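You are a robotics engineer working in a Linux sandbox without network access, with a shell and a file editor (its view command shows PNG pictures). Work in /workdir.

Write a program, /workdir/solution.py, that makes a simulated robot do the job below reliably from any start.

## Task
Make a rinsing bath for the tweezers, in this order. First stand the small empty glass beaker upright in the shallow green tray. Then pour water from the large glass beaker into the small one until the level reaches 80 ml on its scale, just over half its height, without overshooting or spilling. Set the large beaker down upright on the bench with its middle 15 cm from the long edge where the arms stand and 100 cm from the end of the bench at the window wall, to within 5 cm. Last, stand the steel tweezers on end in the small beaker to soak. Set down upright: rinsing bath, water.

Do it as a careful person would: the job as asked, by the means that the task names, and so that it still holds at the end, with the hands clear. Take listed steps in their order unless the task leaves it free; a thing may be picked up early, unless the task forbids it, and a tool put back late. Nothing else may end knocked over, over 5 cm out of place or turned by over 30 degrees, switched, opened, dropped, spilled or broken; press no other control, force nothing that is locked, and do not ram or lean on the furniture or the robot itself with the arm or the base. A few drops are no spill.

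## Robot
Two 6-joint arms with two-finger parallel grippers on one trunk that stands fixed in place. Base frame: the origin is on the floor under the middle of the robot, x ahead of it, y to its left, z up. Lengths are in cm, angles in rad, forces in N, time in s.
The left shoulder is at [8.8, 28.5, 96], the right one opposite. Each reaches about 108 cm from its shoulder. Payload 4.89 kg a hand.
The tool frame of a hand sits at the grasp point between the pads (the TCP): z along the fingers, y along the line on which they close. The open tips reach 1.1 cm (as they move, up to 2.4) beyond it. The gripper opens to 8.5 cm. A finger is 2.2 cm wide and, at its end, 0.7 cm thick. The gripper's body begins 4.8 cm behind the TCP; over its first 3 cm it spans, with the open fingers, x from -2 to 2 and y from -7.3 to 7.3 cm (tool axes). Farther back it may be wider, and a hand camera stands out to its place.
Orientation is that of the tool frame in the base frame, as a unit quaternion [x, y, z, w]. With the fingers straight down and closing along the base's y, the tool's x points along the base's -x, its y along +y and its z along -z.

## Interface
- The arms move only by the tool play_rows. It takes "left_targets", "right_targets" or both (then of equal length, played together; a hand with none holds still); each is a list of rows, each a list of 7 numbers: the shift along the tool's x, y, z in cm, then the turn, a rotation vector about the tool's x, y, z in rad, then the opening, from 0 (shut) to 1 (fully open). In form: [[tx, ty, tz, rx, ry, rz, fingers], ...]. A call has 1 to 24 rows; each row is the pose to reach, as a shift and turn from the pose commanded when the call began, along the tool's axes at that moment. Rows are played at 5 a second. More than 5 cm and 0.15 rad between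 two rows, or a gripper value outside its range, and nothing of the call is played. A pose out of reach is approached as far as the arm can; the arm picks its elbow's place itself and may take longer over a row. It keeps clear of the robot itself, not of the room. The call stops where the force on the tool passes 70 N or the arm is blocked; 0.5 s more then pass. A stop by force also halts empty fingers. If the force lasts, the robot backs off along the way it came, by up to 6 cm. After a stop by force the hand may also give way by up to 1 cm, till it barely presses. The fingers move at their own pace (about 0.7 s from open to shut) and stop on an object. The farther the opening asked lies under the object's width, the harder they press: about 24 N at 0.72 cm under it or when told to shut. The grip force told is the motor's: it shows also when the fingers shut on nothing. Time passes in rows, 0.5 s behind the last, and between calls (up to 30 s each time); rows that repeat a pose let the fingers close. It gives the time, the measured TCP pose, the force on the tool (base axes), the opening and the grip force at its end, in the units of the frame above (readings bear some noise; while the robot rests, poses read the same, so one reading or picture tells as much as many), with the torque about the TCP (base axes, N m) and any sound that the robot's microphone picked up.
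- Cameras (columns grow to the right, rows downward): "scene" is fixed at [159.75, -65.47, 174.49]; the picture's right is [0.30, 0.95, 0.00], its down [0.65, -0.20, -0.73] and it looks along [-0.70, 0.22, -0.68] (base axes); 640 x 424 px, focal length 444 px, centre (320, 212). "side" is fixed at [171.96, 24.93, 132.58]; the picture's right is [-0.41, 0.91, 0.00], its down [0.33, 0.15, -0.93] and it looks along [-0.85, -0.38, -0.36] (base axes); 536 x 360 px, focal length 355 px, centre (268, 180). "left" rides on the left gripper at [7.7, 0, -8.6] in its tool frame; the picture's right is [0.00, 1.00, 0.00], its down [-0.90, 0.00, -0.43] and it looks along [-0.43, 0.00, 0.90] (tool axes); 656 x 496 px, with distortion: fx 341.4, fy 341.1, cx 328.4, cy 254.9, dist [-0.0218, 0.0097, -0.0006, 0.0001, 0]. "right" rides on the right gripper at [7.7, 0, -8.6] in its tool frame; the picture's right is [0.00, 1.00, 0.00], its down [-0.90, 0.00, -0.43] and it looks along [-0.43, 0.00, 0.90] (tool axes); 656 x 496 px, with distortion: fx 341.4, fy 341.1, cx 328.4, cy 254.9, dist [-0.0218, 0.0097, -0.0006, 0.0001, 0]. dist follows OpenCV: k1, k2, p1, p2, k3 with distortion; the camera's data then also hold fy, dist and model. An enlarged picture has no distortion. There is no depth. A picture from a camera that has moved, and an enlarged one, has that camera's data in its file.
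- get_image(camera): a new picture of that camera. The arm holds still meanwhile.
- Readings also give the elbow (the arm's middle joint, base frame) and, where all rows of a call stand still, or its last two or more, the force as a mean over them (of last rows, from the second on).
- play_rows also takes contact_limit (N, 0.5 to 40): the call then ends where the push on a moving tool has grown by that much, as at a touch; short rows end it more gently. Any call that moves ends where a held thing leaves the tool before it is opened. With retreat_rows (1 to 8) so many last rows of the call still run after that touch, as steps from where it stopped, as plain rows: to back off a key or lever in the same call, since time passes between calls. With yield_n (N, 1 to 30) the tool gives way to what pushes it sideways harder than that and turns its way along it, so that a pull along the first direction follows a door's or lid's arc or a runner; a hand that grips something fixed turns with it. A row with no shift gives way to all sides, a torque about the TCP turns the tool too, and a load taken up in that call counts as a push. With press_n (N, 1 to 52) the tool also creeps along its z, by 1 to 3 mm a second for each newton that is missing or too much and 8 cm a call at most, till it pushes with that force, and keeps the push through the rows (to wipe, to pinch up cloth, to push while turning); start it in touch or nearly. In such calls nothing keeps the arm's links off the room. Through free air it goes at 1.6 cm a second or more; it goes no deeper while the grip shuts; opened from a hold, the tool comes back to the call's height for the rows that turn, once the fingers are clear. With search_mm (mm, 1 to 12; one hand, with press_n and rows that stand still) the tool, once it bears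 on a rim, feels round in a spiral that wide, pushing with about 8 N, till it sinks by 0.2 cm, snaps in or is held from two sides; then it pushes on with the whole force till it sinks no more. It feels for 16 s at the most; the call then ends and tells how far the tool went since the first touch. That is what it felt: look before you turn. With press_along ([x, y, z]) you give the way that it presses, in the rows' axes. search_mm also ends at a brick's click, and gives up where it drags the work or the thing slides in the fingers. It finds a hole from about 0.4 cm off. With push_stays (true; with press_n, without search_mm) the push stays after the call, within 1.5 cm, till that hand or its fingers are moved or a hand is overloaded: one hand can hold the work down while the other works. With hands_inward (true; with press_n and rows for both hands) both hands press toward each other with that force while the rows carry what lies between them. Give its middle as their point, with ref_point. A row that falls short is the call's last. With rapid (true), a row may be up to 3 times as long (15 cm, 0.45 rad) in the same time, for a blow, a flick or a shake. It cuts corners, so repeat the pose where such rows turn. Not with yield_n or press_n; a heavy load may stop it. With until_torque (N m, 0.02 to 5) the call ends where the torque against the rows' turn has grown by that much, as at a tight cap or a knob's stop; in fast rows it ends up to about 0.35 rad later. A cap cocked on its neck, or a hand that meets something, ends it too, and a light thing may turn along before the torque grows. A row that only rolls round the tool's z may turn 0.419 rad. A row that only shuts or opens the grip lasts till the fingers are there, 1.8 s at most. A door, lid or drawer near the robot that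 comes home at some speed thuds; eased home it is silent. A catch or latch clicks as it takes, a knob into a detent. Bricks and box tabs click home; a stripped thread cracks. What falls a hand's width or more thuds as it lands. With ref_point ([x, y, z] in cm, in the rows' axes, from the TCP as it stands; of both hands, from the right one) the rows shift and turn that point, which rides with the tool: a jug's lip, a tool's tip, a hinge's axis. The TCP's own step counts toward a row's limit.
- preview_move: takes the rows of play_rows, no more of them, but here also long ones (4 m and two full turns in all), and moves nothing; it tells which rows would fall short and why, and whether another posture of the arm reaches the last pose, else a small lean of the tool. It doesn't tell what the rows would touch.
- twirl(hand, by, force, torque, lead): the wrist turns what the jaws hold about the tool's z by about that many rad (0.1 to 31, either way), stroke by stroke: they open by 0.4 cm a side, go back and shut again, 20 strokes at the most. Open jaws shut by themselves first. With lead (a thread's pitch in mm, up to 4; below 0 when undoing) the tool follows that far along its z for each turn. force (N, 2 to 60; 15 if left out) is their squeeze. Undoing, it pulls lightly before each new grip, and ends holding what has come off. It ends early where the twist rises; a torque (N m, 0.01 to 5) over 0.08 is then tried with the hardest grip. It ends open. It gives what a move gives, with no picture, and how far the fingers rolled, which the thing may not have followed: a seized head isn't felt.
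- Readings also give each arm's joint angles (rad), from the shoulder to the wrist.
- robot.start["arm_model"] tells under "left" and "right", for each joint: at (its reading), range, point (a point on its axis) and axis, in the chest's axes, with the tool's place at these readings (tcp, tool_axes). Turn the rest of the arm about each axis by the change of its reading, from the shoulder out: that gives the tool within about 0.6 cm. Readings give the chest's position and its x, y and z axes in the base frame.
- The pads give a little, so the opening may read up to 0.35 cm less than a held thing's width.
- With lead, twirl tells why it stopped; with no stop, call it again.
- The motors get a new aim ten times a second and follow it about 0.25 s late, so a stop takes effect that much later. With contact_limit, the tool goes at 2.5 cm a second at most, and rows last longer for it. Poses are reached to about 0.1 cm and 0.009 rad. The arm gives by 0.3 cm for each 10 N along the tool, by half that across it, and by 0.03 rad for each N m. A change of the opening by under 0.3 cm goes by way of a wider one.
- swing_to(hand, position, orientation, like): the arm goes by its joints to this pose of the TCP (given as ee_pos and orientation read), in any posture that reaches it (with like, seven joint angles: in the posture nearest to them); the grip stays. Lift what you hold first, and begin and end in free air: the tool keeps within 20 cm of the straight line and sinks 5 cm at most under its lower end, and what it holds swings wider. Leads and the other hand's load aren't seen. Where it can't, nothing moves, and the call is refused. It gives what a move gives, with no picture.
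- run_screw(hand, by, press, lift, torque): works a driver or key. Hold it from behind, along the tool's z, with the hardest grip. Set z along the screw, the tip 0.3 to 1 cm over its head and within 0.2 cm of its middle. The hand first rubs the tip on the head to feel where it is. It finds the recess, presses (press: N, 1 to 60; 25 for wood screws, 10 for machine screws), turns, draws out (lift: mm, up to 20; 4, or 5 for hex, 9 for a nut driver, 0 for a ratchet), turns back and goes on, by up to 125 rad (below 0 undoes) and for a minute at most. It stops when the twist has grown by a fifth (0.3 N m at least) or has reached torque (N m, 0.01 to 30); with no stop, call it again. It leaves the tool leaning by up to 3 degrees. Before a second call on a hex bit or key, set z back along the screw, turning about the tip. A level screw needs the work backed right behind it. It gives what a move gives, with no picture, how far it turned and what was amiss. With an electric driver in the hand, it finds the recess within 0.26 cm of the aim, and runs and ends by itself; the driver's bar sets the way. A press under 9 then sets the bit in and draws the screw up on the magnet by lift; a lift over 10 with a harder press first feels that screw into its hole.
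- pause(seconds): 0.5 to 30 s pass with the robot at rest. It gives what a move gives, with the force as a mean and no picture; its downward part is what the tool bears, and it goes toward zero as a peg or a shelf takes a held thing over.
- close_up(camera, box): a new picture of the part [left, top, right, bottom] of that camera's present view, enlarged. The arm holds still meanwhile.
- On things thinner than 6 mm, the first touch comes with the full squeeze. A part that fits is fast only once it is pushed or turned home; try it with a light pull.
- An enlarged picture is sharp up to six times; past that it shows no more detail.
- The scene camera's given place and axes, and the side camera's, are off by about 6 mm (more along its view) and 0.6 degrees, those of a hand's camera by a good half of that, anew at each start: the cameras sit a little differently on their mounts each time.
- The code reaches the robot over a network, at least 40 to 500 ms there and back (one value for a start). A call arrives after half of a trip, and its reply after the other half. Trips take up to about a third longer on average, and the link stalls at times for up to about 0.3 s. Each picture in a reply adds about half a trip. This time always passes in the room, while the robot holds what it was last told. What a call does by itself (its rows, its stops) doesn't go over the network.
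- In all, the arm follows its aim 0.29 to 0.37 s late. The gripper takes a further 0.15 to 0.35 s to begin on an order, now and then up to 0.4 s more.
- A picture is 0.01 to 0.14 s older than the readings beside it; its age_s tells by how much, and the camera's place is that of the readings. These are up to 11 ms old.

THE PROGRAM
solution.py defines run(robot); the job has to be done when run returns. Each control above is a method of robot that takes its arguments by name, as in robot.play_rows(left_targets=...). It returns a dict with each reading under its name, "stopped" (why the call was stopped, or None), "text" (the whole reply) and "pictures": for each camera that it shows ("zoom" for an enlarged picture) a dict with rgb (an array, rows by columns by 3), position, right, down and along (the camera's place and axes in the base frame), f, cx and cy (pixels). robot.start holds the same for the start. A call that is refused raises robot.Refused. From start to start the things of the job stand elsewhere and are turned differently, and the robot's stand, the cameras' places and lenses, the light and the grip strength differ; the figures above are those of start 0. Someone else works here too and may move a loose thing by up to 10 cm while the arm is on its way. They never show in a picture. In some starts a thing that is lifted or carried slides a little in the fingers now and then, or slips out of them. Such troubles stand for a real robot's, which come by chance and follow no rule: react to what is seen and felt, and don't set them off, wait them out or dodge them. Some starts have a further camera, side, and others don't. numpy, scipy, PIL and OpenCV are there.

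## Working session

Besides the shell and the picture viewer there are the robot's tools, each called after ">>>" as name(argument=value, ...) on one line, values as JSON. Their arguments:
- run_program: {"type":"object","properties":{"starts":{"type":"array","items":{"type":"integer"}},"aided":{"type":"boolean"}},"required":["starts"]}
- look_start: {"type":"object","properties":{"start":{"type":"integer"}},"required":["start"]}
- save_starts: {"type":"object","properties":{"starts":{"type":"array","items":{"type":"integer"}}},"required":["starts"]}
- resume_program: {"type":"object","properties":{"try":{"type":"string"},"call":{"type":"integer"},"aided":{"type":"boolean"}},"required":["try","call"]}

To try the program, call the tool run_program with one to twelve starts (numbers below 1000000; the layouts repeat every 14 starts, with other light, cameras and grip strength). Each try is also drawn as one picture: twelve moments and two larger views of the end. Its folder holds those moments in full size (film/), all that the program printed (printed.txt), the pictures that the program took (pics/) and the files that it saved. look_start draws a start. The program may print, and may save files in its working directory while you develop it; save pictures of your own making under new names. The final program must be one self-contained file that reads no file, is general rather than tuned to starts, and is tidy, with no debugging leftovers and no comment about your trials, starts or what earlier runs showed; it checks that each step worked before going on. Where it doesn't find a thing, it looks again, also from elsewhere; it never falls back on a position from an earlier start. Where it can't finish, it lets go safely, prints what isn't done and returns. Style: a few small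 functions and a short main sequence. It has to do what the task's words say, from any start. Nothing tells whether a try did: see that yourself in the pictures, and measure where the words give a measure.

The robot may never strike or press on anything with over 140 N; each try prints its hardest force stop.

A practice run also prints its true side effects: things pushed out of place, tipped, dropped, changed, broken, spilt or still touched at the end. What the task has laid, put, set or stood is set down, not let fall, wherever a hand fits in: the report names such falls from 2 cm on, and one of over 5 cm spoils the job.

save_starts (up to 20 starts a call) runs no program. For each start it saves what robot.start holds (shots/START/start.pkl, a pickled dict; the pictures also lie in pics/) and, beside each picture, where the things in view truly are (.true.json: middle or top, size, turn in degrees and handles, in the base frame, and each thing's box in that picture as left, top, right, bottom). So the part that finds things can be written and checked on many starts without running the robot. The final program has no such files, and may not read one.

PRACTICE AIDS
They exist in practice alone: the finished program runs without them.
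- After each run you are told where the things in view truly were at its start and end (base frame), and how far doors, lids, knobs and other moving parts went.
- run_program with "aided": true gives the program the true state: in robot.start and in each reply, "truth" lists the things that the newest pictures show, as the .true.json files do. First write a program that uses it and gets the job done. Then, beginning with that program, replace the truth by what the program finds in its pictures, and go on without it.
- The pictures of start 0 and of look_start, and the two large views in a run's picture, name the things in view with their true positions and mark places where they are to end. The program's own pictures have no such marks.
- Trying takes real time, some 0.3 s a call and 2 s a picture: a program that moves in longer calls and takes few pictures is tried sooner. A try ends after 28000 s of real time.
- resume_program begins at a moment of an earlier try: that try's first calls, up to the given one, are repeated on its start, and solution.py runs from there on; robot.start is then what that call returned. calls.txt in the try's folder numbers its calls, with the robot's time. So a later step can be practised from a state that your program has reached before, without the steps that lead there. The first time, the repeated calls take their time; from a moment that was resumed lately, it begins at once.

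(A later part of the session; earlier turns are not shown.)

>>> run_program(starts=[144,145,146,147,148,149,150,151,152,153])

```text
start 144: the program ran to its end; ended at 302 s after 190 calls; force stops 0; side effects: none; picture: runs/032_start144/film.png
truly, at the start (base frame, cm): small rinsing beaker middle [50.0, 15.2, 78.5], turned 177.0 degrees; good cell tray top [40.8, -6.1, 75.2], turned 108.0 degrees; water beaker middle [42.1, 6.1, 79.7], turned 7.0 degrees; bench back strip top [46.0, -60.0, 75.0], turned 90.0 degrees; steel tweezers middle [46.6, -51.6, 75.4], turned 27.0 degrees; aluminium heat sink middle [64.5, -39.5, 76.4], turned 102.0 degrees; iron plug middle [75.5, -24.5, 79.6], turned 90.0 degrees; mint pen cup middle [64.5, -50.5, 79.6], turned 90.0 degrees; brown scrap bowl middle [79.0, -36.5, 76.4], turned 90.0 degrees; blue sponge bowl middle [60.2, 32.0, 78.4], turned 90.0 degrees; tweezers leg middle [47.9, -51.5, 75.4], turned to -0.0 degrees (shut 0.0, open 5.0); sliding cell contact middle [71.2, 20.3, 78.5], slid to 0.0 (shut 0.0, open 1.5); power strip switch middle [75.5, -5.0, 78.5], turned to 12.0 degrees (shut -12.0, open 12.0); sponge middle [47.0, 37.0, 76.6]; load test key middle [75.2, 19.0, 77.8], slid to -0.0 (shut 0.0, open 0.3); cell tester middle [73.2, 15.8, 77.1], turned 90.0 degrees
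truly, at the end (base frame, cm): small rinsing beaker middle [40.9, -5.9, 78.9], turned 177.0 degrees; good cell tray top [40.8, -6.1, 75.2], turned 108.0 degrees; water beaker middle [48.0, -24.6, 79.7], turned -103.0 degrees; bench back strip top [46.0, -60.0, 75.0], turned 90.0 degrees; steel tweezers middle [41.2, -5.0, 80.8], turned 42.0 degrees; sponge middle [47.0, 37.0, 76.6]; blue sponge bowl middle [60.2, 32.0, 78.4], turned 90.0 degrees; mint pen cup middle [64.5, -50.5, 79.6], turned 90.0 degrees; bench rag middle [45.6, 56.3, 75.3], its own corners [[52.6, 48.8, 75.3], [52.9, 62.8, 75.3], [39.1, 63.6, 75.5], [38.7, 49.6, 75.3]], 100% lying open; glue gun middle [70.8, -66.6, 76.3], turned 82.0 degrees; glue gun trigger middle [70.6, -66.2, 76.3], turned to -0.0 degrees (shut 0.0, open 20.0); lithium cell middle [73.0, 43.8, 76.3], turned -180.0 degrees; lithium cell middle [73.0, 41.2, 76.3], turned -180.0 degrees; lithium cell middle [73.0, 38.6, 76.3], turned -180.0 degrees; lithium cell middle [73.0, 36.0, 76.3], turned -180.0 degrees; untested cell tray middle [73.0, 36.0, 76.1], turned 90.0 degrees
truly, parts that move: tweezers leg turns from 0 (shut) to 5 (open) degrees: -0 at the start, -0 to 4.8 on the way, -0 at the end; sliding cell contact slides from 0 (shut) to 15 (open) mm: 0 at the start, 0 to 0 on the way, 0 at the end; power strip switch turns from -12 (shut) to 12 (open) degrees: 12 at the start, 12 to 12 on the way, 12 at the end; load test key slides from 0 (shut) to 3 (open) mm: -0 at the start, -0 to -0 on the way, -0 at the end; glue gun trigger turns from 0 (shut) to 20 (open) degrees: -0 at the start, -0 to -0 on the way, -0 at the end
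The level stands at 79 ml.
The rinsing bath is made.

start 145: the program ran to its end; ended at 373 s after 224 calls; force stops 0; side effects: none; picture: runs/032_start145/film.png
truly, at the start (base frame, cm): small rinsing beaker middle [42.1, 18.4, 78.5], turned -105.0 degrees; good cell tray top [50.4, -7.5, 75.2], turned -62.0 degrees; water beaker middle [52.7, 12.1, 79.7], turned 2.0 degrees; bench back strip top [51.0, -65.0, 75.0], turned 90.0 degrees; steel tweezers middle [45.5, -61.4, 75.4], turned -77.0 degrees; iron plug middle [80.5, -29.5, 79.6], turned 90.0 degrees; blue sponge bowl middle [65.2, 27.0, 78.4], turned 90.0 degrees; aluminium heat sink middle [69.5, -44.5, 76.4], turned 102.0 degrees; sponge middle [52.0, 32.0, 76.6]; mint pen cup middle [69.5, -55.5, 79.6], turned 90.0 degrees; sliding cell contact middle [76.2, 15.3, 78.5], slid to 0.0 (shut 0.0, open 1.5); brown scrap bowl middle [84.0, -41.5, 76.4], turned 90.0 degrees; lithium cell middle [78.0, 23.2, 76.3], turned -180.0 degrees; load test key middle [80.2, 14.0, 77.8], slid to -0.0 (shut 0.0, open 0.3); lithium cell middle [78.0, 25.8, 76.3], turned -180.0 degrees; cell tester middle [78.2, 10.8, 77.1], turned 90.0 degrees
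truly, at the end (base frame, cm): small rinsing beaker middle [50.2, -7.3, 78.9], turned -111.0 degrees; good cell tray top [50.4, -7.5, 75.2], turned -62.0 degrees; water beaker middle [53.1, -30.0, 79.7], turned -115.0 degrees; bench back strip top [51.0, -65.0, 75.0], turned 90.0 degrees; steel tweezers middle [50.6, -6.5, 80.8], turned 36.0 degrees; bench rag middle [50.6, 51.3, 75.3], its own corners [[57.6, 43.8, 75.3], [57.9, 57.8, 75.3], [44.1, 58.6, 75.5], [43.7, 44.6, 75.3]], 100% lying open; sponge middle [52.0, 32.0, 76.6]; mint pen cup middle [69.5, -55.5, 79.6], turned 90.0 degrees; blue sponge bowl middle [65.2, 27.0, 78.4], turned 90.0 degrees; glue gun middle [75.8, -71.6, 76.3], turned 82.0 degrees; aluminium heat sink middle [69.5, -44.5, 76.4], turned 102.0 degrees; glue gun trigger middle [75.6, -71.2, 76.3], turned to -0.0 degrees (shut 0.0, open 20.0); lithium cell middle [78.0, 38.8, 76.3], turned -180.0 degrees; lithium cell middle [78.0, 36.2, 76.3], turned -180.0 degrees; lithium cell middle [78.0, 33.6, 76.3], turned -180.0 degrees; lithium cell middle [78.0, 31.0, 76.3], turned -180.0 degrees
truly, parts that move: sliding cell contact slides from 0 (shut) to 15 (open) mm: 0 at the start, 0 to 0 on the way, 0 at the end; load test key slides from 0 (shut) to 3 (open) mm: -0 at the start, -0 to -0 on the way, -0 at the end; power strip switch turns from -12 (shut) to 12 (open) degrees: 12 at the start, 12 to 12 on the way, 12 at the end; tweezers leg turns from 0 (shut) to 5 (open) degrees: -0 at the start, -0 to 4.8 on the way, -0 at the end; glue gun trigger turns from 0 (shut) to 20 (open) degrees: -0 at the start, -0 to -0 on the way, -0 at the end
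Trying to stand the small beaker in the tray: the small beaker is not where it was seen.
The level stands at 80 ml.
The rinsing bath is made.

start 146: the program ran to its end; ended at 421 s after 257 calls; force stops 0; side effects: none; picture: runs/032_start146/film.png
truly, at the start (base frame, cm): small rinsing beaker middle [35.8, 21.1, 78.5], turned -97.0 degrees; good cell tray top [37.7, -14.5, 75.2], turned 18.0 degrees; water beaker middle [46.1, 13.2, 79.7], turned 90.0 degrees; bench back strip top [46.0, -65.0, 75.0], turned 90.0 degrees; steel tweezers middle [38.3, -51.9, 75.4], turned 29.0 degrees; sliding cell contact middle [71.2, 15.3, 78.5], slid to 0.0 (shut 0.0, open 1.5); blue sponge bowl middle [60.2, 27.0, 78.4], turned 90.0 degrees; good cell tray middle [37.7, -14.5, 76.3], turned 18.0 degrees; load test key middle [75.2, 14.0, 77.8], slid to -0.0 (shut 0.0, open 0.3); iron plug middle [75.5, -29.5, 79.6], turned 90.0 degrees; cell tester middle [73.2, 10.7, 77.1], turned 90.0 degrees; lithium cell middle [73.0, 23.2, 76.3], turned 180.0 degrees; lithium cell middle [73.0, 25.8, 76.3], turned 180.0 degrees; power strip switch middle [75.5, -10.0, 78.5], turned to 12.0 degrees (shut -12.0, open 12.0); lithium cell middle [73.0, 28.4, 76.3], turned 180.0 degrees; sponge middle [47.0, 32.0, 76.6]
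truly, at the end (base frame, cm): small rinsing beaker middle [37.5, -14.3, 78.9], turned -98.0 degrees; good cell tray top [37.7, -14.5, 75.2], turned 18.0 degrees; water beaker middle [48.0, -29.8, 79.7], turned -118.0 degrees; bench back strip top [46.0, -65.0, 75.0], turned 90.0 degrees; steel tweezers middle [38.2, -13.9, 80.8], turned 24.0 degrees; mint pen cup middle [64.5, -55.5, 79.6], turned 90.0 degrees; bench rag middle [45.7, 51.3, 75.3], its own corners [[52.6, 43.8, 75.3], [53.0, 57.8, 75.3], [39.1, 58.5, 75.5], [38.7, 44.6, 75.3]], 100% lying open; sponge middle [47.0, 32.0, 76.6]; blue sponge bowl middle [60.2, 27.0, 78.4], turned 90.0 degrees; glue gun middle [70.7, -71.7, 76.3], turned 82.0 degrees; glue gun trigger middle [70.6, -71.2, 76.3], turned to -0.0 degrees (shut 0.0, open 20.0); aluminium heat sink middle [64.5, -44.5, 76.4], turned 102.0 degrees; lithium cell middle [73.0, 36.2, 76.3], turned 180.0 degrees; lithium cell middle [73.0, 33.6, 76.3], turned -180.0 degrees; lithium cell middle [73.0, 31.0, 76.3], turned -180.0 degrees; untested cell tray middle [73.0, 31.0, 76.1], turned 90.0 degrees
truly, parts that move: sliding cell contact slides from 0 (shut) to 15 (open) mm: 0 at the start, 0 to 0 on the way, 0 at the end; load test key slides from 0 (shut) to 3 (open) mm: -0 at the start, -0 to -0 on the way, -0 at the end; power strip switch turns from -12 (shut) to 12 (open) degrees: 12 at the start, 12 to 12 on the way, 12 at the end; tweezers leg turns from 0 (shut) to 5 (open) degrees: -0 at the start, -0 to 4.8 on the way, -0 at the end; glue gun trigger turns from 0 (shut) to 20 (open) degrees: -0 at the start, -0 to -0 on the way, -0 at the end
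The level stands at 80 ml.
Trying to stand the tweezers in the bath: the right hand fell short of its aim.
The rinsing bath is made.

start 147: the program ran to its end; ended at 308 s after 215 calls; force stops 0; side effects: none; picture: runs/032_start147/film.png
truly, at the start (base frame, cm): small rinsing beaker middle [35.0, 21.5, 78.5], turned 55.0 degrees; good cell tray top [51.3, -5.8, 75.2], turned 133.0 degrees; water beaker middle [53.4, 13.9, 79.7], turned 70.0 degrees; bench back strip top [41.0, -60.0, 75.0], turned 90.0 degrees; steel tweezers middle [43.2, -48.4, 75.4], turned 72.0 degrees; sliding cell contact middle [66.2, 20.3, 78.5], slid to 0.0 (shut 0.0, open 1.5); iron plug middle [70.5, -24.5, 79.6], turned 90.0 degrees; blue sponge bowl middle [55.2, 32.0, 78.4], turned 90.0 degrees; load test key middle [70.2, 19.0, 77.8], slid to -0.0 (shut 0.0, open 0.3); aluminium heat sink middle [59.5, -39.5, 76.4], turned 102.0 degrees; cell tester middle [68.2, 15.7, 77.1], turned 90.0 degrees; lithium cell middle [68.0, 28.2, 76.3], turned 180.0 degrees; mint pen cup middle [59.5, -50.5, 79.6], turned 90.0 degrees; lithium cell middle [68.0, 30.8, 76.3], turned 180.0 degrees
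truly, at the end (base frame, cm): small rinsing beaker middle [51.2, -5.9, 78.9], turned 50.0 degrees; good cell tray top [51.3, -5.8, 75.2], turned 133.0 degrees; water beaker middle [43.1, -25.0, 79.7], turned -76.0 degrees; bench back strip top [41.0, -60.0, 75.0], turned 90.0 degrees; steel tweezers middle [51.8, -5.0, 80.8], turned 40.0 degrees; mint pen cup middle [59.5, -50.5, 79.6], turned 90.0 degrees; blue sponge bowl middle [55.2, 32.0, 78.4], turned 90.0 degrees; sponge middle [42.0, 37.0, 76.6]; glue gun middle [65.7, -66.7, 76.3], turned 82.0 degrees; glue gun trigger middle [65.6, -66.2, 76.3], turned to -0.0 degrees (shut 0.0, open 20.0); lithium cell middle [68.0, 43.8, 76.3], turned -180.0 degrees; lithium cell middle [68.0, 41.2, 76.3], turned 180.0 degrees; lithium cell middle [68.0, 38.6, 76.3], turned -180.0 degrees; bench rag middle [40.7, 56.3, 75.3], its own corners [[47.6, 48.8, 75.3], [48.0, 62.8, 75.3], [34.1, 63.5, 75.5], [33.7, 49.6, 75.3]], 100% lying open; lithium cell middle [68.0, 36.0, 76.3], turned -180.0 degrees; untested cell tray middle [68.0, 36.0, 76.1], turned 90.0 degrees
truly, parts that move: sliding cell contact slides from 0 (shut) to 15 (open) mm: 0 at the start, 0 to 0 on the way, 0 at the end; load test key slides from 0 (shut) to 3 (open) mm: -0 at the start, -0 to -0 on the way, -0 at the end; tweezers leg turns from 0 (shut) to 5 (open) degrees: -0 at the start, -0 to 4.8 on the way, -0 at the end; glue gun trigger turns from 0 (shut) to 20 (open) degrees: -0 at the start, -0 to -0 on the way, -0 at the end; power strip switch turns from -12 (shut) to 12 (open) degrees: 12 at the start, 12 to 12 on the way, 12 at the end
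Trying to stand the small beaker in the tray: the small beaker is not where it was seen.
The level stands at 80 ml.
The rinsing bath is made.

start 148: the program ran to its end; ended at 297 s after 191 calls; force stops 0; side effects: none; picture: runs/032_start148/film.png
truly, at the start (base frame, cm): small rinsing beaker middle [39.7, 25.3, 78.5], turned 29.0 degrees; good cell tray top [41.6, -1.4, 75.2], turned -57.0 degrees; water beaker middle [54.8, 17.8, 79.7], turned 74.0 degrees; bench back strip top [46.0, -60.0, 75.0], turned 90.0 degrees; steel tweezers middle [39.7, -43.6, 75.4], turned -61.0 degrees; blue sponge bowl middle [60.2, 32.0, 78.4], turned 90.0 degrees; sponge middle [47.0, 37.0, 76.6]; sliding cell contact middle [71.2, 20.3, 78.5], slid to 0.0 (shut 0.0, open 1.5); lithium cell middle [73.0, 28.2, 76.3], turned 180.0 degrees; lithium cell middle [73.0, 30.8, 76.3], turned 180.0 degrees; lithium cell middle [73.0, 33.4, 76.3], turned 180.0 degrees; load test key middle [75.2, 19.0, 77.8], slid to -0.0 (shut 0.0, open 0.3); lithium cell middle [73.0, 36.0, 76.3], turned -180.0 degrees; untested cell tray middle [73.0, 36.0, 76.1], turned 90.0 degrees; lithium cell middle [73.0, 38.6, 76.3], turned -180.0 degrees; cell tester middle [73.2, 15.7, 77.1], turned 90.0 degrees
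truly, at the end (base frame, cm): small rinsing beaker middle [41.5, -1.4, 78.9], turned 30.0 degrees; good cell tray top [41.6, -1.4, 75.2], turned -57.0 degrees; water beaker middle [48.0, -24.7, 79.7], turned -87.0 degrees; bench back strip top [46.0, -60.0, 75.0], turned 90.0 degrees; steel tweezers middle [42.1, -0.5, 80.8], turned 43.0 degrees; sponge middle [47.0, 37.0, 76.6]; blue sponge bowl middle [60.2, 32.0, 78.4], turned 90.0 degrees; mint pen cup middle [64.5, -50.5, 79.6], turned 90.0 degrees; bench rag middle [45.7, 56.3, 75.3], its own corners [[52.6, 48.8, 75.3], [53.0, 62.8, 75.3], [39.1, 63.5, 75.5], [38.7, 49.6, 75.3]], 100% lying open; glue gun middle [70.7, -66.7, 76.3], turned 82.0 degrees; glue gun trigger middle [70.6, -66.2, 76.3], turned to -0.0 degrees (shut 0.0, open 20.0); lithium cell middle [73.0, 43.8, 76.3], turned -180.0 degrees; lithium cell middle [73.0, 41.2, 76.3], turned 180.0 degrees; lithium cell middle [73.0, 38.6, 76.3], turned -180.0 degrees; lithium cell middle [73.0, 36.0, 76.3], turned -180.0 degrees; untested cell tray middle [73.0, 36.0, 76.1], turned 90.0 degrees
truly, parts that move: sliding cell contact slides from 0 (shut) to 15 (open) mm: 0 at the start, 0 to 0 on the way, 0 at the end; load test key slides from 0 (shut) to 3 (open) mm: -0 at the start, -0 to -0 on the way, -0 at the end; tweezers leg turns from 0 (shut) to 5 (open) degrees: -0 at the start, -0 to 4.8 on the way, -0 at the end; glue gun trigger turns from 0 (shut) to 20 (open) degrees: -0 at the start, -0 to -0 on the way, -0 at the end; power strip switch turns from -12 (shut) to 12 (open) degrees: 12 at the start, 12 to 12 on the way, 12 at the end
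The level stands at 79 ml.
The rinsing bath is made.

start 149: the program ran to its end; ended at 279 s after 190 calls; force stops 0; side effects: none; picture: runs/032_start149/film.png
truly, at the start (base frame, cm): small rinsing beaker middle [49.1, 18.7, 78.5], turned 147.0 degrees; good cell tray top [32.8, -7.0, 75.2], turned 122.0 degrees; water beaker middle [44.4, 9.0, 79.7], turned 179.0 degrees; bench back strip top [41.0, -55.0, 75.0], turned 90.0 degrees; sliding cell contact middle [66.2, 25.3, 78.5], slid to 0.0 (shut 0.0, open 1.5); blue sponge bowl middle [55.2, 37.0, 78.4], turned 90.0 degrees; iron plug middle [70.5, -19.5, 79.6], turned 90.0 degrees; load test key middle [70.2, 24.0, 77.8], slid to -0.0 (shut 0.0, open 0.3); cell tester middle [68.2, 20.7, 77.1], turned 90.0 degrees; lithium cell middle [68.0, 33.2, 76.3], turned 180.0 degrees; lithium cell middle [68.0, 35.8, 76.3], turned 180.0 degrees; power strip switch middle [70.5, 0.0, 78.5], turned to 12.0 degrees (shut -12.0, open 12.0); sponge middle [42.0, 42.0, 76.6]; lithium cell middle [68.0, 38.4, 76.3], turned 180.0 degrees; aluminium heat sink middle [59.5, -34.5, 76.4], turned 102.0 degrees; lithium cell middle [68.0, 41.0, 76.3], turned -180.0 degrees
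truly, at the end (base frame, cm): small rinsing beaker middle [32.8, -6.9, 78.9], turned 148.0 degrees; good cell tray top [32.8, -7.0, 75.2], turned 122.0 degrees; water beaker middle [43.0, -20.0, 79.7], turned -87.0 degrees; bench back strip top [41.0, -55.0, 75.0], turned 90.0 degrees; steel tweezers middle [33.1, -6.0, 80.8], turned 42.0 degrees; blue sponge bowl middle [55.2, 37.0, 78.4], turned 90.0 degrees; sponge middle [42.0, 42.0, 76.6]; glue gun middle [65.7, -61.7, 76.3], turned 82.0 degrees; mint pen cup middle [59.5, -45.5, 79.6], turned 90.0 degrees; glue gun trigger middle [65.6, -61.2, 76.3], turned to -0.0 degrees (shut 0.0, open 20.0); lithium cell middle [68.0, 43.6, 76.3], turned -180.0 degrees; untested cell tray middle [68.0, 41.0, 76.1], turned 90.0 degrees; small glue bottle cap middle [67.5, -85.2, 82.7], turned 90.0 degrees; sliding cell contact middle [66.2, 25.3, 78.5], slid to 0.0 (shut 0.0, open 1.5); bench rag middle [40.7, 61.3, 75.3], its own corners [[47.6, 53.8, 75.3], [48.0, 67.8, 75.3], [34.1, 68.5, 75.5], [33.7, 54.6, 75.3]], 100% lying open; screw tin middle [72.2, -76.4, 76.5], turned 94.0 degrees
truly, parts that move: sliding cell contact slides from 0 (shut) to 15 (open) mm: 0 at the start, 0 to 0 on the way, 0 at the end; load test key slides from 0 (shut) to 3 (open) mm: -0 at the start, -0 to -0 on the way, -0 at the end; power strip switch turns from -12 (shut) to 12 (open) degrees: 12 at the start, 12 to 12 on the way, 12 at the end; tweezers leg turns from 0 (shut) to 5 (open) degrees: -0 at the start, -0 to 4.8 on the way, -0 at the end; glue gun trigger turns from 0 (shut) to 20 (open) degrees: -0 at the start, -0 to -0 on the way, -0 at the end
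The level stands at 79 ml.
The rinsing bath is made.

start 150: the program ran to its end; ended at 283 s after 192 calls; force stops 0; side effects: none; picture: runs/032_start150/film.png
truly, at the start (base frame, cm): small rinsing beaker middle [43.1, 23.5, 78.5], turned 45.0 degrees; good cell tray top [43.8, -4.7, 75.2], turned 34.0 degrees; water beaker middle [46.9, 10.8, 79.7], turned -148.0 degrees; bench back strip top [51.0, -60.0, 75.0], turned 90.0 degrees; steel tweezers middle [61.9, -35.3, 75.4], turned 101.0 degrees; blue sponge bowl middle [65.2, 32.0, 78.4], turned 90.0 degrees; lithium cell middle [78.0, 36.0, 76.3], turned -180.0 degrees; lithium cell middle [78.0, 38.6, 76.3], turned -180.0 degrees; lithium cell middle [78.0, 33.4, 76.3], turned 180.0 degrees; lithium cell middle [78.0, 41.2, 76.3], turned 180.0 degrees; lithium cell middle [78.0, 30.8, 76.3], turned 180.0 degrees; untested cell tray middle [78.0, 36.0, 76.1], turned 90.0 degrees; lithium cell middle [78.0, 43.8, 76.3], turned -180.0 degrees; lithium cell middle [78.0, 28.2, 76.3], turned 180.0 degrees; sliding cell contact middle [76.2, 20.3, 78.5], slid to 0.0 (shut 0.0, open 1.5); iron plug middle [80.5, -24.5, 79.6], turned 90.0 degrees
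truly, at the end (base frame, cm): small rinsing beaker middle [43.8, -4.6, 78.9], turned 44.0 degrees; good cell tray top [43.8, -4.7, 75.2], turned 34.0 degrees; water beaker middle [52.9, -24.9, 79.7], turned -92.0 degrees; bench back strip top [51.0, -60.0, 75.0], turned 90.0 degrees; steel tweezers middle [44.4, -3.7, 80.8], turned 44.0 degrees; sponge middle [52.0, 37.0, 76.6]; bench rag middle [50.7, 56.3, 75.3], its own corners [[57.6, 48.8, 75.3], [58.0, 62.8, 75.3], [44.1, 63.5, 75.5], [43.7, 49.6, 75.3]], 100% lying open; blue sponge bowl middle [65.2, 32.0, 78.4], turned 90.0 degrees; mint pen cup middle [69.5, -50.5, 79.6], turned 90.0 degrees; glue gun middle [75.7, -66.7, 76.3], turned 82.0 degrees; glue gun trigger middle [75.6, -66.2, 76.3], turned to -0.0 degrees (shut 0.0, open 20.0); lithium cell middle [78.0, 43.8, 76.3], turned -180.0 degrees; lithium cell middle [78.0, 41.2, 76.3], turned 180.0 degrees; lithium cell middle [78.0, 38.6, 76.3], turned -180.0 degrees; lithium cell middle [78.0, 36.0, 76.3], turned -180.0 degrees; untested cell tray middle [78.0, 36.0, 76.1], turned 90.0 degrees
truly, parts that move: sliding cell contact slides from 0 (shut) to 15 (open) mm: 0 at the start, 0 to 0 on the way, 0 at the end; tweezers leg turns from 0 (shut) to 5 (open) degrees: -0 at the start, -0 to 4.8 on the way, -0 at the end; power strip switch turns from -12 (shut) to 12 (open) degrees: 12 at the start, 12 to 12 on the way, 12 at the end; glue gun trigger turns from 0 (shut) to 20 (open) degrees: -0 at the start, -0 to -0 on the way, -0 at the end; load test key slides from 0 (shut) to 3 (open) mm: -0 at the start, -0 to -0 on the way, -0 at the end
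The level stands at 81 ml.
The rinsing bath is made.

start 151: the program ran to its end; ended at 294 s after 194 calls; force stops 0; side effects: none; picture: runs/032_start151/film.png
truly, at the start (base frame, cm): small rinsing beaker middle [32.1, 19.6, 78.5], turned -1.0 degrees; good cell tray top [41.2, -6.5, 75.2], turned 54.0 degrees; water beaker middle [36.0, 10.3, 79.7], turned 131.0 degrees; bench back strip top [41.0, -60.0, 75.0], turned 90.0 degrees; steel tweezers middle [41.3, -54.9, 75.4], turned -72.0 degrees; sliding cell contact middle [66.2, 20.3, 78.5], slid to 0.0 (shut 0.0, open 1.5); blue sponge bowl middle [55.2, 32.0, 78.4], turned 90.0 degrees; load test key middle [70.2, 19.0, 77.8], slid to -0.0 (shut 0.0, open 0.3); cell tester middle [68.2, 15.7, 77.1], turned 90.0 degrees; lithium cell middle [68.0, 28.2, 76.3], turned 180.0 degrees; iron plug middle [70.5, -24.5, 79.6], turned 90.0 degrees; lithium cell middle [68.0, 30.8, 76.3], turned 180.0 degrees; sponge middle [42.0, 37.0, 76.6]; lithium cell middle [68.0, 33.4, 76.3], turned 180.0 degrees; lithium cell middle [68.0, 36.0, 76.3], turned -180.0 degrees; untested cell tray middle [68.0, 36.0, 76.1], turned 90.0 degrees
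truly, at the end (base frame, cm): small rinsing beaker middle [41.0, -6.5, 78.9], turned -30.0 degrees; good cell tray top [41.2, -6.5, 75.2], turned 54.0 degrees; water beaker middle [43.0, -25.0, 79.7], turned -83.0 degrees; bench back strip top [41.0, -60.0, 75.0], turned 90.0 degrees; steel tweezers middle [41.6, -5.8, 80.8], turned 41.0 degrees; mint pen cup middle [59.5, -50.5, 79.6], turned 90.0 degrees; blue sponge bowl middle [55.2, 32.0, 78.4], turned 90.0 degrees; sponge middle [42.0, 37.0, 76.6]; glue gun middle [65.7, -66.7, 76.3], turned 82.0 degrees; glue gun trigger middle [65.6, -66.2, 76.3], turned to -0.0 degrees (shut 0.0, open 20.0); lithium cell middle [68.0, 41.2, 76.3], turned 180.0 degrees; lithium cell middle [68.0, 38.6, 76.3], turned -180.0 degrees; lithium cell middle [68.0, 36.0, 76.3], turned -180.0 degrees; untested cell tray middle [68.0, 36.0, 76.1], turned 90.0 degrees; lithium cell middle [68.0, 33.4, 76.3], turned 180.0 degrees; lithium cell middle [68.0, 30.8, 76.3], turned 180.0 degrees
truly, parts that move: sliding cell contact slides from 0 (shut) to 15 (open) mm: 0 at the start, 0 to 0 on the way, 0 at the end; load test key slides from 0 (shut) to 3 (open) mm: -0 at the start, -0 to -0 on the way, -0 at the end; power strip switch turns from -12 (shut) to 12 (open) degrees: 12 at the start, 12 to 12 on the way, 12 at the end; tweezers leg turns from 0 (shut) to 5 (open) degrees: -0 at the start, -0 to 4.8 on the way, -0 at the end; glue gun trigger turns from 0 (shut) to 20 (open) degrees: -0 at the start, -0 to -0 on the way, -0 at the end
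The level stands at 79 ml.
The rinsing bath is made.

start 152: the program ran to its end; ended at 428 s after 265 calls; force stops 0; side effects: none; picture: runs/032_start152/film.png
truly, at the start (base frame, cm): small rinsing beaker middle [53.2, 23.6, 78.5], turned 5.0 degrees; good cell tray top [48.5, -4.3, 75.2], turned 43.0 degrees; water beaker middle [62.5, 13.4, 79.7], turned -51.0 degrees; bench back strip top [51.0, -60.0, 75.0], turned 90.0 degrees; steel tweezers middle [49.4, -41.6, 75.4], turned 27.0 degrees; blue sponge bowl middle [65.2, 32.0, 78.4], turned 90.0 degrees; lithium cell middle [78.0, 33.4, 76.3], turned 180.0 degrees; lithium cell middle [78.0, 36.0, 76.3], turned -180.0 degrees; lithium cell middle [78.0, 30.8, 76.3], turned 180.0 degrees; lithium cell middle [78.0, 38.6, 76.3], turned -180.0 degrees; lithium cell middle [78.0, 28.2, 76.3], turned 180.0 degrees; sliding cell contact middle [76.2, 20.3, 78.5], slid to 0.0 (shut 0.0, open 1.5); untested cell tray middle [78.0, 36.0, 76.1], turned 90.0 degrees; lithium cell middle [78.0, 41.2, 76.3], turned 180.0 degrees; lithium cell middle [78.0, 43.8, 76.3], turned -180.0 degrees; load test key middle [80.2, 19.0, 77.8], slid to -0.0 (shut 0.0, open 0.3)
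truly, at the end (base frame, cm): small rinsing beaker middle [48.4, -4.4, 78.9], turned 5.0 degrees; good cell tray top [48.5, -4.3, 75.2], turned 43.0 degrees; water beaker middle [53.1, -24.7, 79.7], turned -93.0 degrees; bench back strip top [51.0, -60.0, 75.0], turned 90.0 degrees; steel tweezers middle [49.1, -3.7, 81.2], turned 60.0 degrees; sponge middle [52.0, 37.0, 76.6]; bench rag middle [50.7, 56.3, 75.3], its own corners [[57.6, 48.8, 75.3], [58.0, 62.8, 75.3], [44.1, 63.5, 75.5], [43.7, 49.6, 75.3]], 100% lying open; blue sponge bowl middle [65.2, 32.0, 78.4], turned 90.0 degrees; mint pen cup middle [69.5, -50.5, 79.6], turned 90.0 degrees; glue gun middle [75.7, -66.7, 76.3], turned 82.0 degrees; glue gun trigger middle [75.6, -66.2, 76.3], turned to -0.0 degrees (shut 0.0, open 20.0); lithium cell middle [78.0, 43.8, 76.3], turned -180.0 degrees; lithium cell middle [78.0, 41.2, 76.3], turned 180.0 degrees; lithium cell middle [78.0, 38.6, 76.3], turned -180.0 degrees; lithium cell middle [78.0, 36.0, 76.3], turned -180.0 degrees; untested cell tray middle [78.0, 36.0, 76.1], turned 90.0 degrees
truly, parts that move: sliding cell contact slides from 0 (shut) to 15 (open) mm: 0 at the start, 0 to 0 on the way, 0 at the end; load test key slides from 0 (shut) to 3 (open) mm: -0 at the start, -0 to -0 on the way, -0 at the end; tweezers leg turns from 0 (shut) to 5 (open) degrees: -0 at the start, -0 to 4.8 on the way, 0 at the end; glue gun trigger turns from 0 (shut) to 20 (open) degrees: -0 at the start, -0 to -0 on the way, -0 at the end; power strip switch turns from -12 (shut) to 12 (open) degrees: 12 at the start, 12 to 12 on the way, 12 at the end
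The level stands at 80 ml.
Trying to stand the tweezers in the bath: the load has slipped out of the right hand.
Trying to stand the tweezers in the bath: the load has slipped out of the right hand.
Backing off: the right arm stopped: stopped in row 1 (right hand): the held thing left the tool; the commanded pose is now the measured one.
The rinsing bath is made.

start 153: the program ran to its end; ended at 448 s after 339 calls; force stops 0; side effects: none; picture: runs/032_start153/film.png
truly, at the start (base frame, cm): small rinsing beaker middle [43.1, 19.9, 78.5], turned -11.0 degrees; good cell tray top [42.7, -12.7, 75.2], turned -73.0 degrees; water beaker middle [43.0, 8.9, 79.7], turned 82.0 degrees; bench back strip top [46.0, -65.0, 75.0], turned 90.0 degrees; steel tweezers middle [43.8, -38.7, 75.4], turned 162.0 degrees; blue sponge bowl middle [60.2, 27.0, 78.4], turned 90.0 degrees; sliding cell contact middle [71.2, 15.3, 78.5], slid to 0.0 (shut 0.0, open 1.5); lithium cell middle [73.0, 28.4, 76.3], turned 180.0 degrees; lithium cell middle [73.0, 25.8, 76.3], turned 180.0 degrees; lithium cell middle [73.0, 31.0, 76.3], turned -180.0 degrees; lithium cell middle [73.0, 23.2, 76.3], turned 180.0 degrees; lithium cell middle [73.0, 33.6, 76.3], turned -180.0 degrees; untested cell tray middle [73.0, 31.0, 76.1], turned 90.0 degrees; lithium cell middle [73.0, 36.2, 76.3], turned 180.0 degrees; load test key middle [75.2, 14.0, 77.8], slid to -0.0 (shut 0.0, open 0.3); lithium cell middle [73.0, 38.8, 76.3], turned -180.0 degrees
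truly, at the end (base frame, cm): small rinsing beaker middle [42.5, -12.7, 78.9], turned -50.0 degrees; good cell tray top [42.7, -12.7, 75.2], turned -73.0 degrees; water beaker middle [47.8, -29.4, 79.7], turned -106.0 degrees; bench back strip top [46.0, -65.0, 75.0], turned 90.0 degrees; steel tweezers middle [43.1, -12.0, 80.8], turned 46.0 degrees; mint pen cup middle [64.5, -55.5, 79.6], turned 90.0 degrees; bench rag middle [45.7, 51.3, 75.3], its own corners [[52.6, 43.8, 75.3], [53.0, 57.8, 75.3], [39.1, 58.5, 75.5], [38.7, 44.6, 75.3]], 100% lying open; sponge middle [47.0, 32.0, 76.6]; blue sponge bowl middle [60.2, 27.0, 78.4], turned 90.0 degrees; glue gun middle [70.7, -71.7, 76.3], turned 82.0 degrees; glue gun trigger middle [70.6, -71.2, 76.3], turned to -0.0 degrees (shut 0.0, open 20.0); lithium cell middle [73.0, 38.8, 76.3], turned -180.0 degrees; aluminium heat sink middle [64.5, -44.5, 76.4], turned 102.0 degrees; lithium cell middle [73.0, 36.2, 76.3], turned 180.0 degrees; lithium cell middle [73.0, 33.6, 76.3], turned -180.0 degrees; lithium cell middle [73.0, 31.0, 76.3], turned -180.0 degrees
truly, parts that move: sliding cell contact slides from 0 (shut) to 15 (open) mm: 0 at the start, 0 to 0 on the way, 0 at the end; load test key slides from 0 (shut) to 3 (open) mm: -0 at the start, -0 to -0 on the way, -0 at the end; tweezers leg turns from 0 (shut) to 5 (open) degrees: -0 at the start, -0 to 4.8 on the way, -0 at the end; glue gun trigger turns from 0 (shut) to 20 (open) degrees: -0 at the start, -0 to -0 on the way, -0 at the end; power strip switch turns from -12 (shut) to 12 (open) degrees: 12 at the start, 12 to 12 on the way, 12 at the end
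Trying to pour water up to 80 ml: the large beaker has slid in the fingers.
Trying to pour water up to 80 ml: the large beaker has slid in the fingers.
The level stands at 80 ml.
The rinsing bath is made.
```

```bash
cd /workdir; cp dev/main.py dev/main_032.py; grep -h "carry low" runs/032_start*/debug.txt | awk '{printf "%s ", $5}'; echo; echo == 146; grep -B14 -A6 "fell short" runs/032_start146/debug.txt | cut -c1-210; echo == 153; grep "hold left\|SETBACK\|carry low\|portion\|water\|level\|stopped" runs/032_start153/debug.txt | cut -c1-150; echo == 152; grep -B4 -A2 "SETBACK" runs/032_start152/debug.txt | cut -c1-150
```

```text
2.01 4.06 7.58 3.59 3.63 7.62 5.22 7.31 8.24 7.88 7.95 
== 146
169  259.9 room [1.5 1.5 1.5 1.5 1.5 1.5 1.5 1.5 1.5 1.5 1.5 1.5 1.5 1.5 1.5 1.5 1.5 1.5 1.5 1.5 1.5 1.5 1.5 1.5 1.5 1.5]
170  259.9 chose 0
173  267.0 tweezers [ 38.5  -52.15] 29.0 0.7 True
175  273.4 tweezers [ 38.45 -52.2 ] 29.0 0.71 True
177  279.9    stopped stopped in row 13 (right hand): the force on the tool changed by as much as was asked; the
177  279.9 touch -0.17 turn -1.0
179  283.7 pinch 0.35
180  287.6 room [1.5 1.5 1.5 1.5 1.5 1.5 1.5 1.5 1.5 1.5 1.5]
181  287.6 chose 0
183  292.7 room [1.5 1.5 1.5 1.5 1.5 1.5]
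184  292.7 chose 0
187  297.1 bath [ 0.2  -0.05] 0.65
189  299.5 hold right [-0.15  0.3  -0.25] 0.0 0.59 unmoved 0.59  gap 0.35
191  303.8    text right hand out of reach, approached as far as the arm can: row 5 (row 5: the arm would meet the robot's body; short by 0.5 cm and 0.0 rad)
191  303.8 SETBACK the right hand fell short of its aim
198  323.9    stopped stopped in row 10 (right hand): the force on the tool changed by as much as was asked; the
205  333.4 room [1.5 1.5 1.5]
206  333.4 chose 0
209  338.5 tray [ 37.64 -14.45   0.32] 0.96 1.56
209  338.5 room [1.5 1.5 1.5 1.5 1.5]
210  338.5 chose 0
== 153
 51   57.9 hold left [-0.2  -0.1   0.05] -1.15 0.82 unmoved 0.82  gap 8.53
 54   63.5 hold left [ 0.05  0.   -0.  ] -0.57 0.8 unmoved 0.8  gap 5.52
 62   69.3 hold left [ 0.1   0.1  -0.05] -1.15 0.8 unmoved 0.8  gap 5.35
 67   81.3    stopped stopped in row 8 (left hand): the force on the tool changed by as much as was asked; the c
 68   81.3 hold left [-0.1   0.1   0.05] -1.43 0.86 unmoved 0.87  gap 5.35
 98  116.5 hold left [0.1 0.  0. ] -0.29 0.9 unmoved 0.9  gap 8.53
101  120.6 hold left [ 0.1  -0.05 -0.05] -0.57 0.9 unmoved 0.9  gap 7.04
101  120.6 water 4.92 0.66
101  120.6 carry low 7.88
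117  144.6 hold left [-0.15  0.1  -3.4 ] -1.43 0.73 unmoved 0.5 SLID gap 7.04
120  154.0 SETBACK the large beaker has slid in the fingers
125  170.8    stopped stopped in row 8 (left hand): the force on the tool changed by as much as was asked; the c
164  216.6 hold left [ 0.15 -0.05 -0.1 ] -0.57 0.88 unmoved 0.88  gap 8.52
167  220.8 hold left [ 0.1  -0.05 -3.55] 0.0 0.78 unmoved 0.5 SLID gap 7.07
167  220.8 SETBACK the large beaker has slid in the fingers
169  224.9    stopped stopped in row 8 (left hand): the held thing left the tool; the commanded pose is now the 
203  260.6 hold left [ 0.05 -0.2  -0.15] -1.15 0.88 unmoved 0.88  gap 8.53
206  264.8 hold left [ 0.15 -0.1  -0.2 ] -0.86 0.87 unmoved 0.88  gap 7.05
206  264.8 water 4.88 0.65
206  264.8 carry low 7.95
219  288.0 hold left [ 0.05  0.1  -0.25] -1.15 0.81 unmoved 0.81  gap 6.95
221  294.4 hold left [ 0.15  0.1  -0.35] -0.29 0.83 unmoved 0.83  gap 6.95
226  306.4 level 62.5 0.73
228  308.1 level 62.5 0.71
228  308.1 portion 65.26 66.0 62.5 160.57
229  308.1 hold left [ 0.15  0.1  -0.35] -0.57 0.75 unmoved 0.76  gap 6.95
233  318.8 level 77.0 0.71
235  320.6 level 76.5 0.73
235  320.6 portion 67.8 78.7 76.75 160.57
236  320.6 hold left [ 0.15  0.2  -0.35] -0.86 0.77 unmoved 0.78  gap 6.95
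240  331.4 level 79.5 0.71
242  333.2 level 79.5 0.74
242  333.2 portion 67.73 78.7 79.5 160.57
246  341.6 level 80.0 0.75
248  343.4 level 80.0 0.75
258  354.4 hold left [ 0.3   0.1  -0.55] -0.57 0.75 unmoved 0.71  gap 6.78
261  362.9    stopped stopped in row 7 (left hand): the force on the tool changed by as much as was asked; the c
262  362.9 hold left [ 0.15  0.15 -0.4 ] -0.86 0.81 unmoved 0.81  gap 6.78
311  403.2    stopped stopped in row 14 (right hand): the force on the tool changed by as much as was asked; the
327  432.4    stopped stopped in row 4 (right hand): the force on the tool changed by as much as was asked; the 
== 152
167  269.3    stopped stopped in row 13 (right hand): the force on the tool changed by as much as was asked; the
167  269.3 touch -0.19 turn 2.0
169  272.5 pinch 0.36
170  275.1    stopped stopped in row 10 (right hand): the held thing left the tool; the commanded pose is now th
170  275.1 SETBACK the load has slipped out of the right hand
178  284.6 room [1.5 1.5 1.5]
179  284.6 chose 0
--
204  325.4    stopped stopped in row 12 (right hand): the force on the tool changed by as much as was asked; the
204  325.4 touch -0.2 turn -2.0
206  329.3 pinch 0.81
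207  333.2    text heard: thud
207  333.2 SETBACK the load has slipped out of the right hand
210  334.8    stopped stopped in row 1 (right hand): the held thing left the tool; the commanded pose is now the
214  340.0 room [1.5 1.5 1.5]
```

```bash
cd /workdir; cat dev/build.sh; wc -l dev/main.py
```

```text
#!/bin/bash
cd /workdir
if [ "$1" = final ]; then grep -v '#D$' dev/main.py > solution.py; else cat dev/main.py dev/harness.py > solution.py; fi
python3 -c "import ast;ast.parse(open('solution.py').read())" && wc -l solution.py
1041 dev/main.py
```

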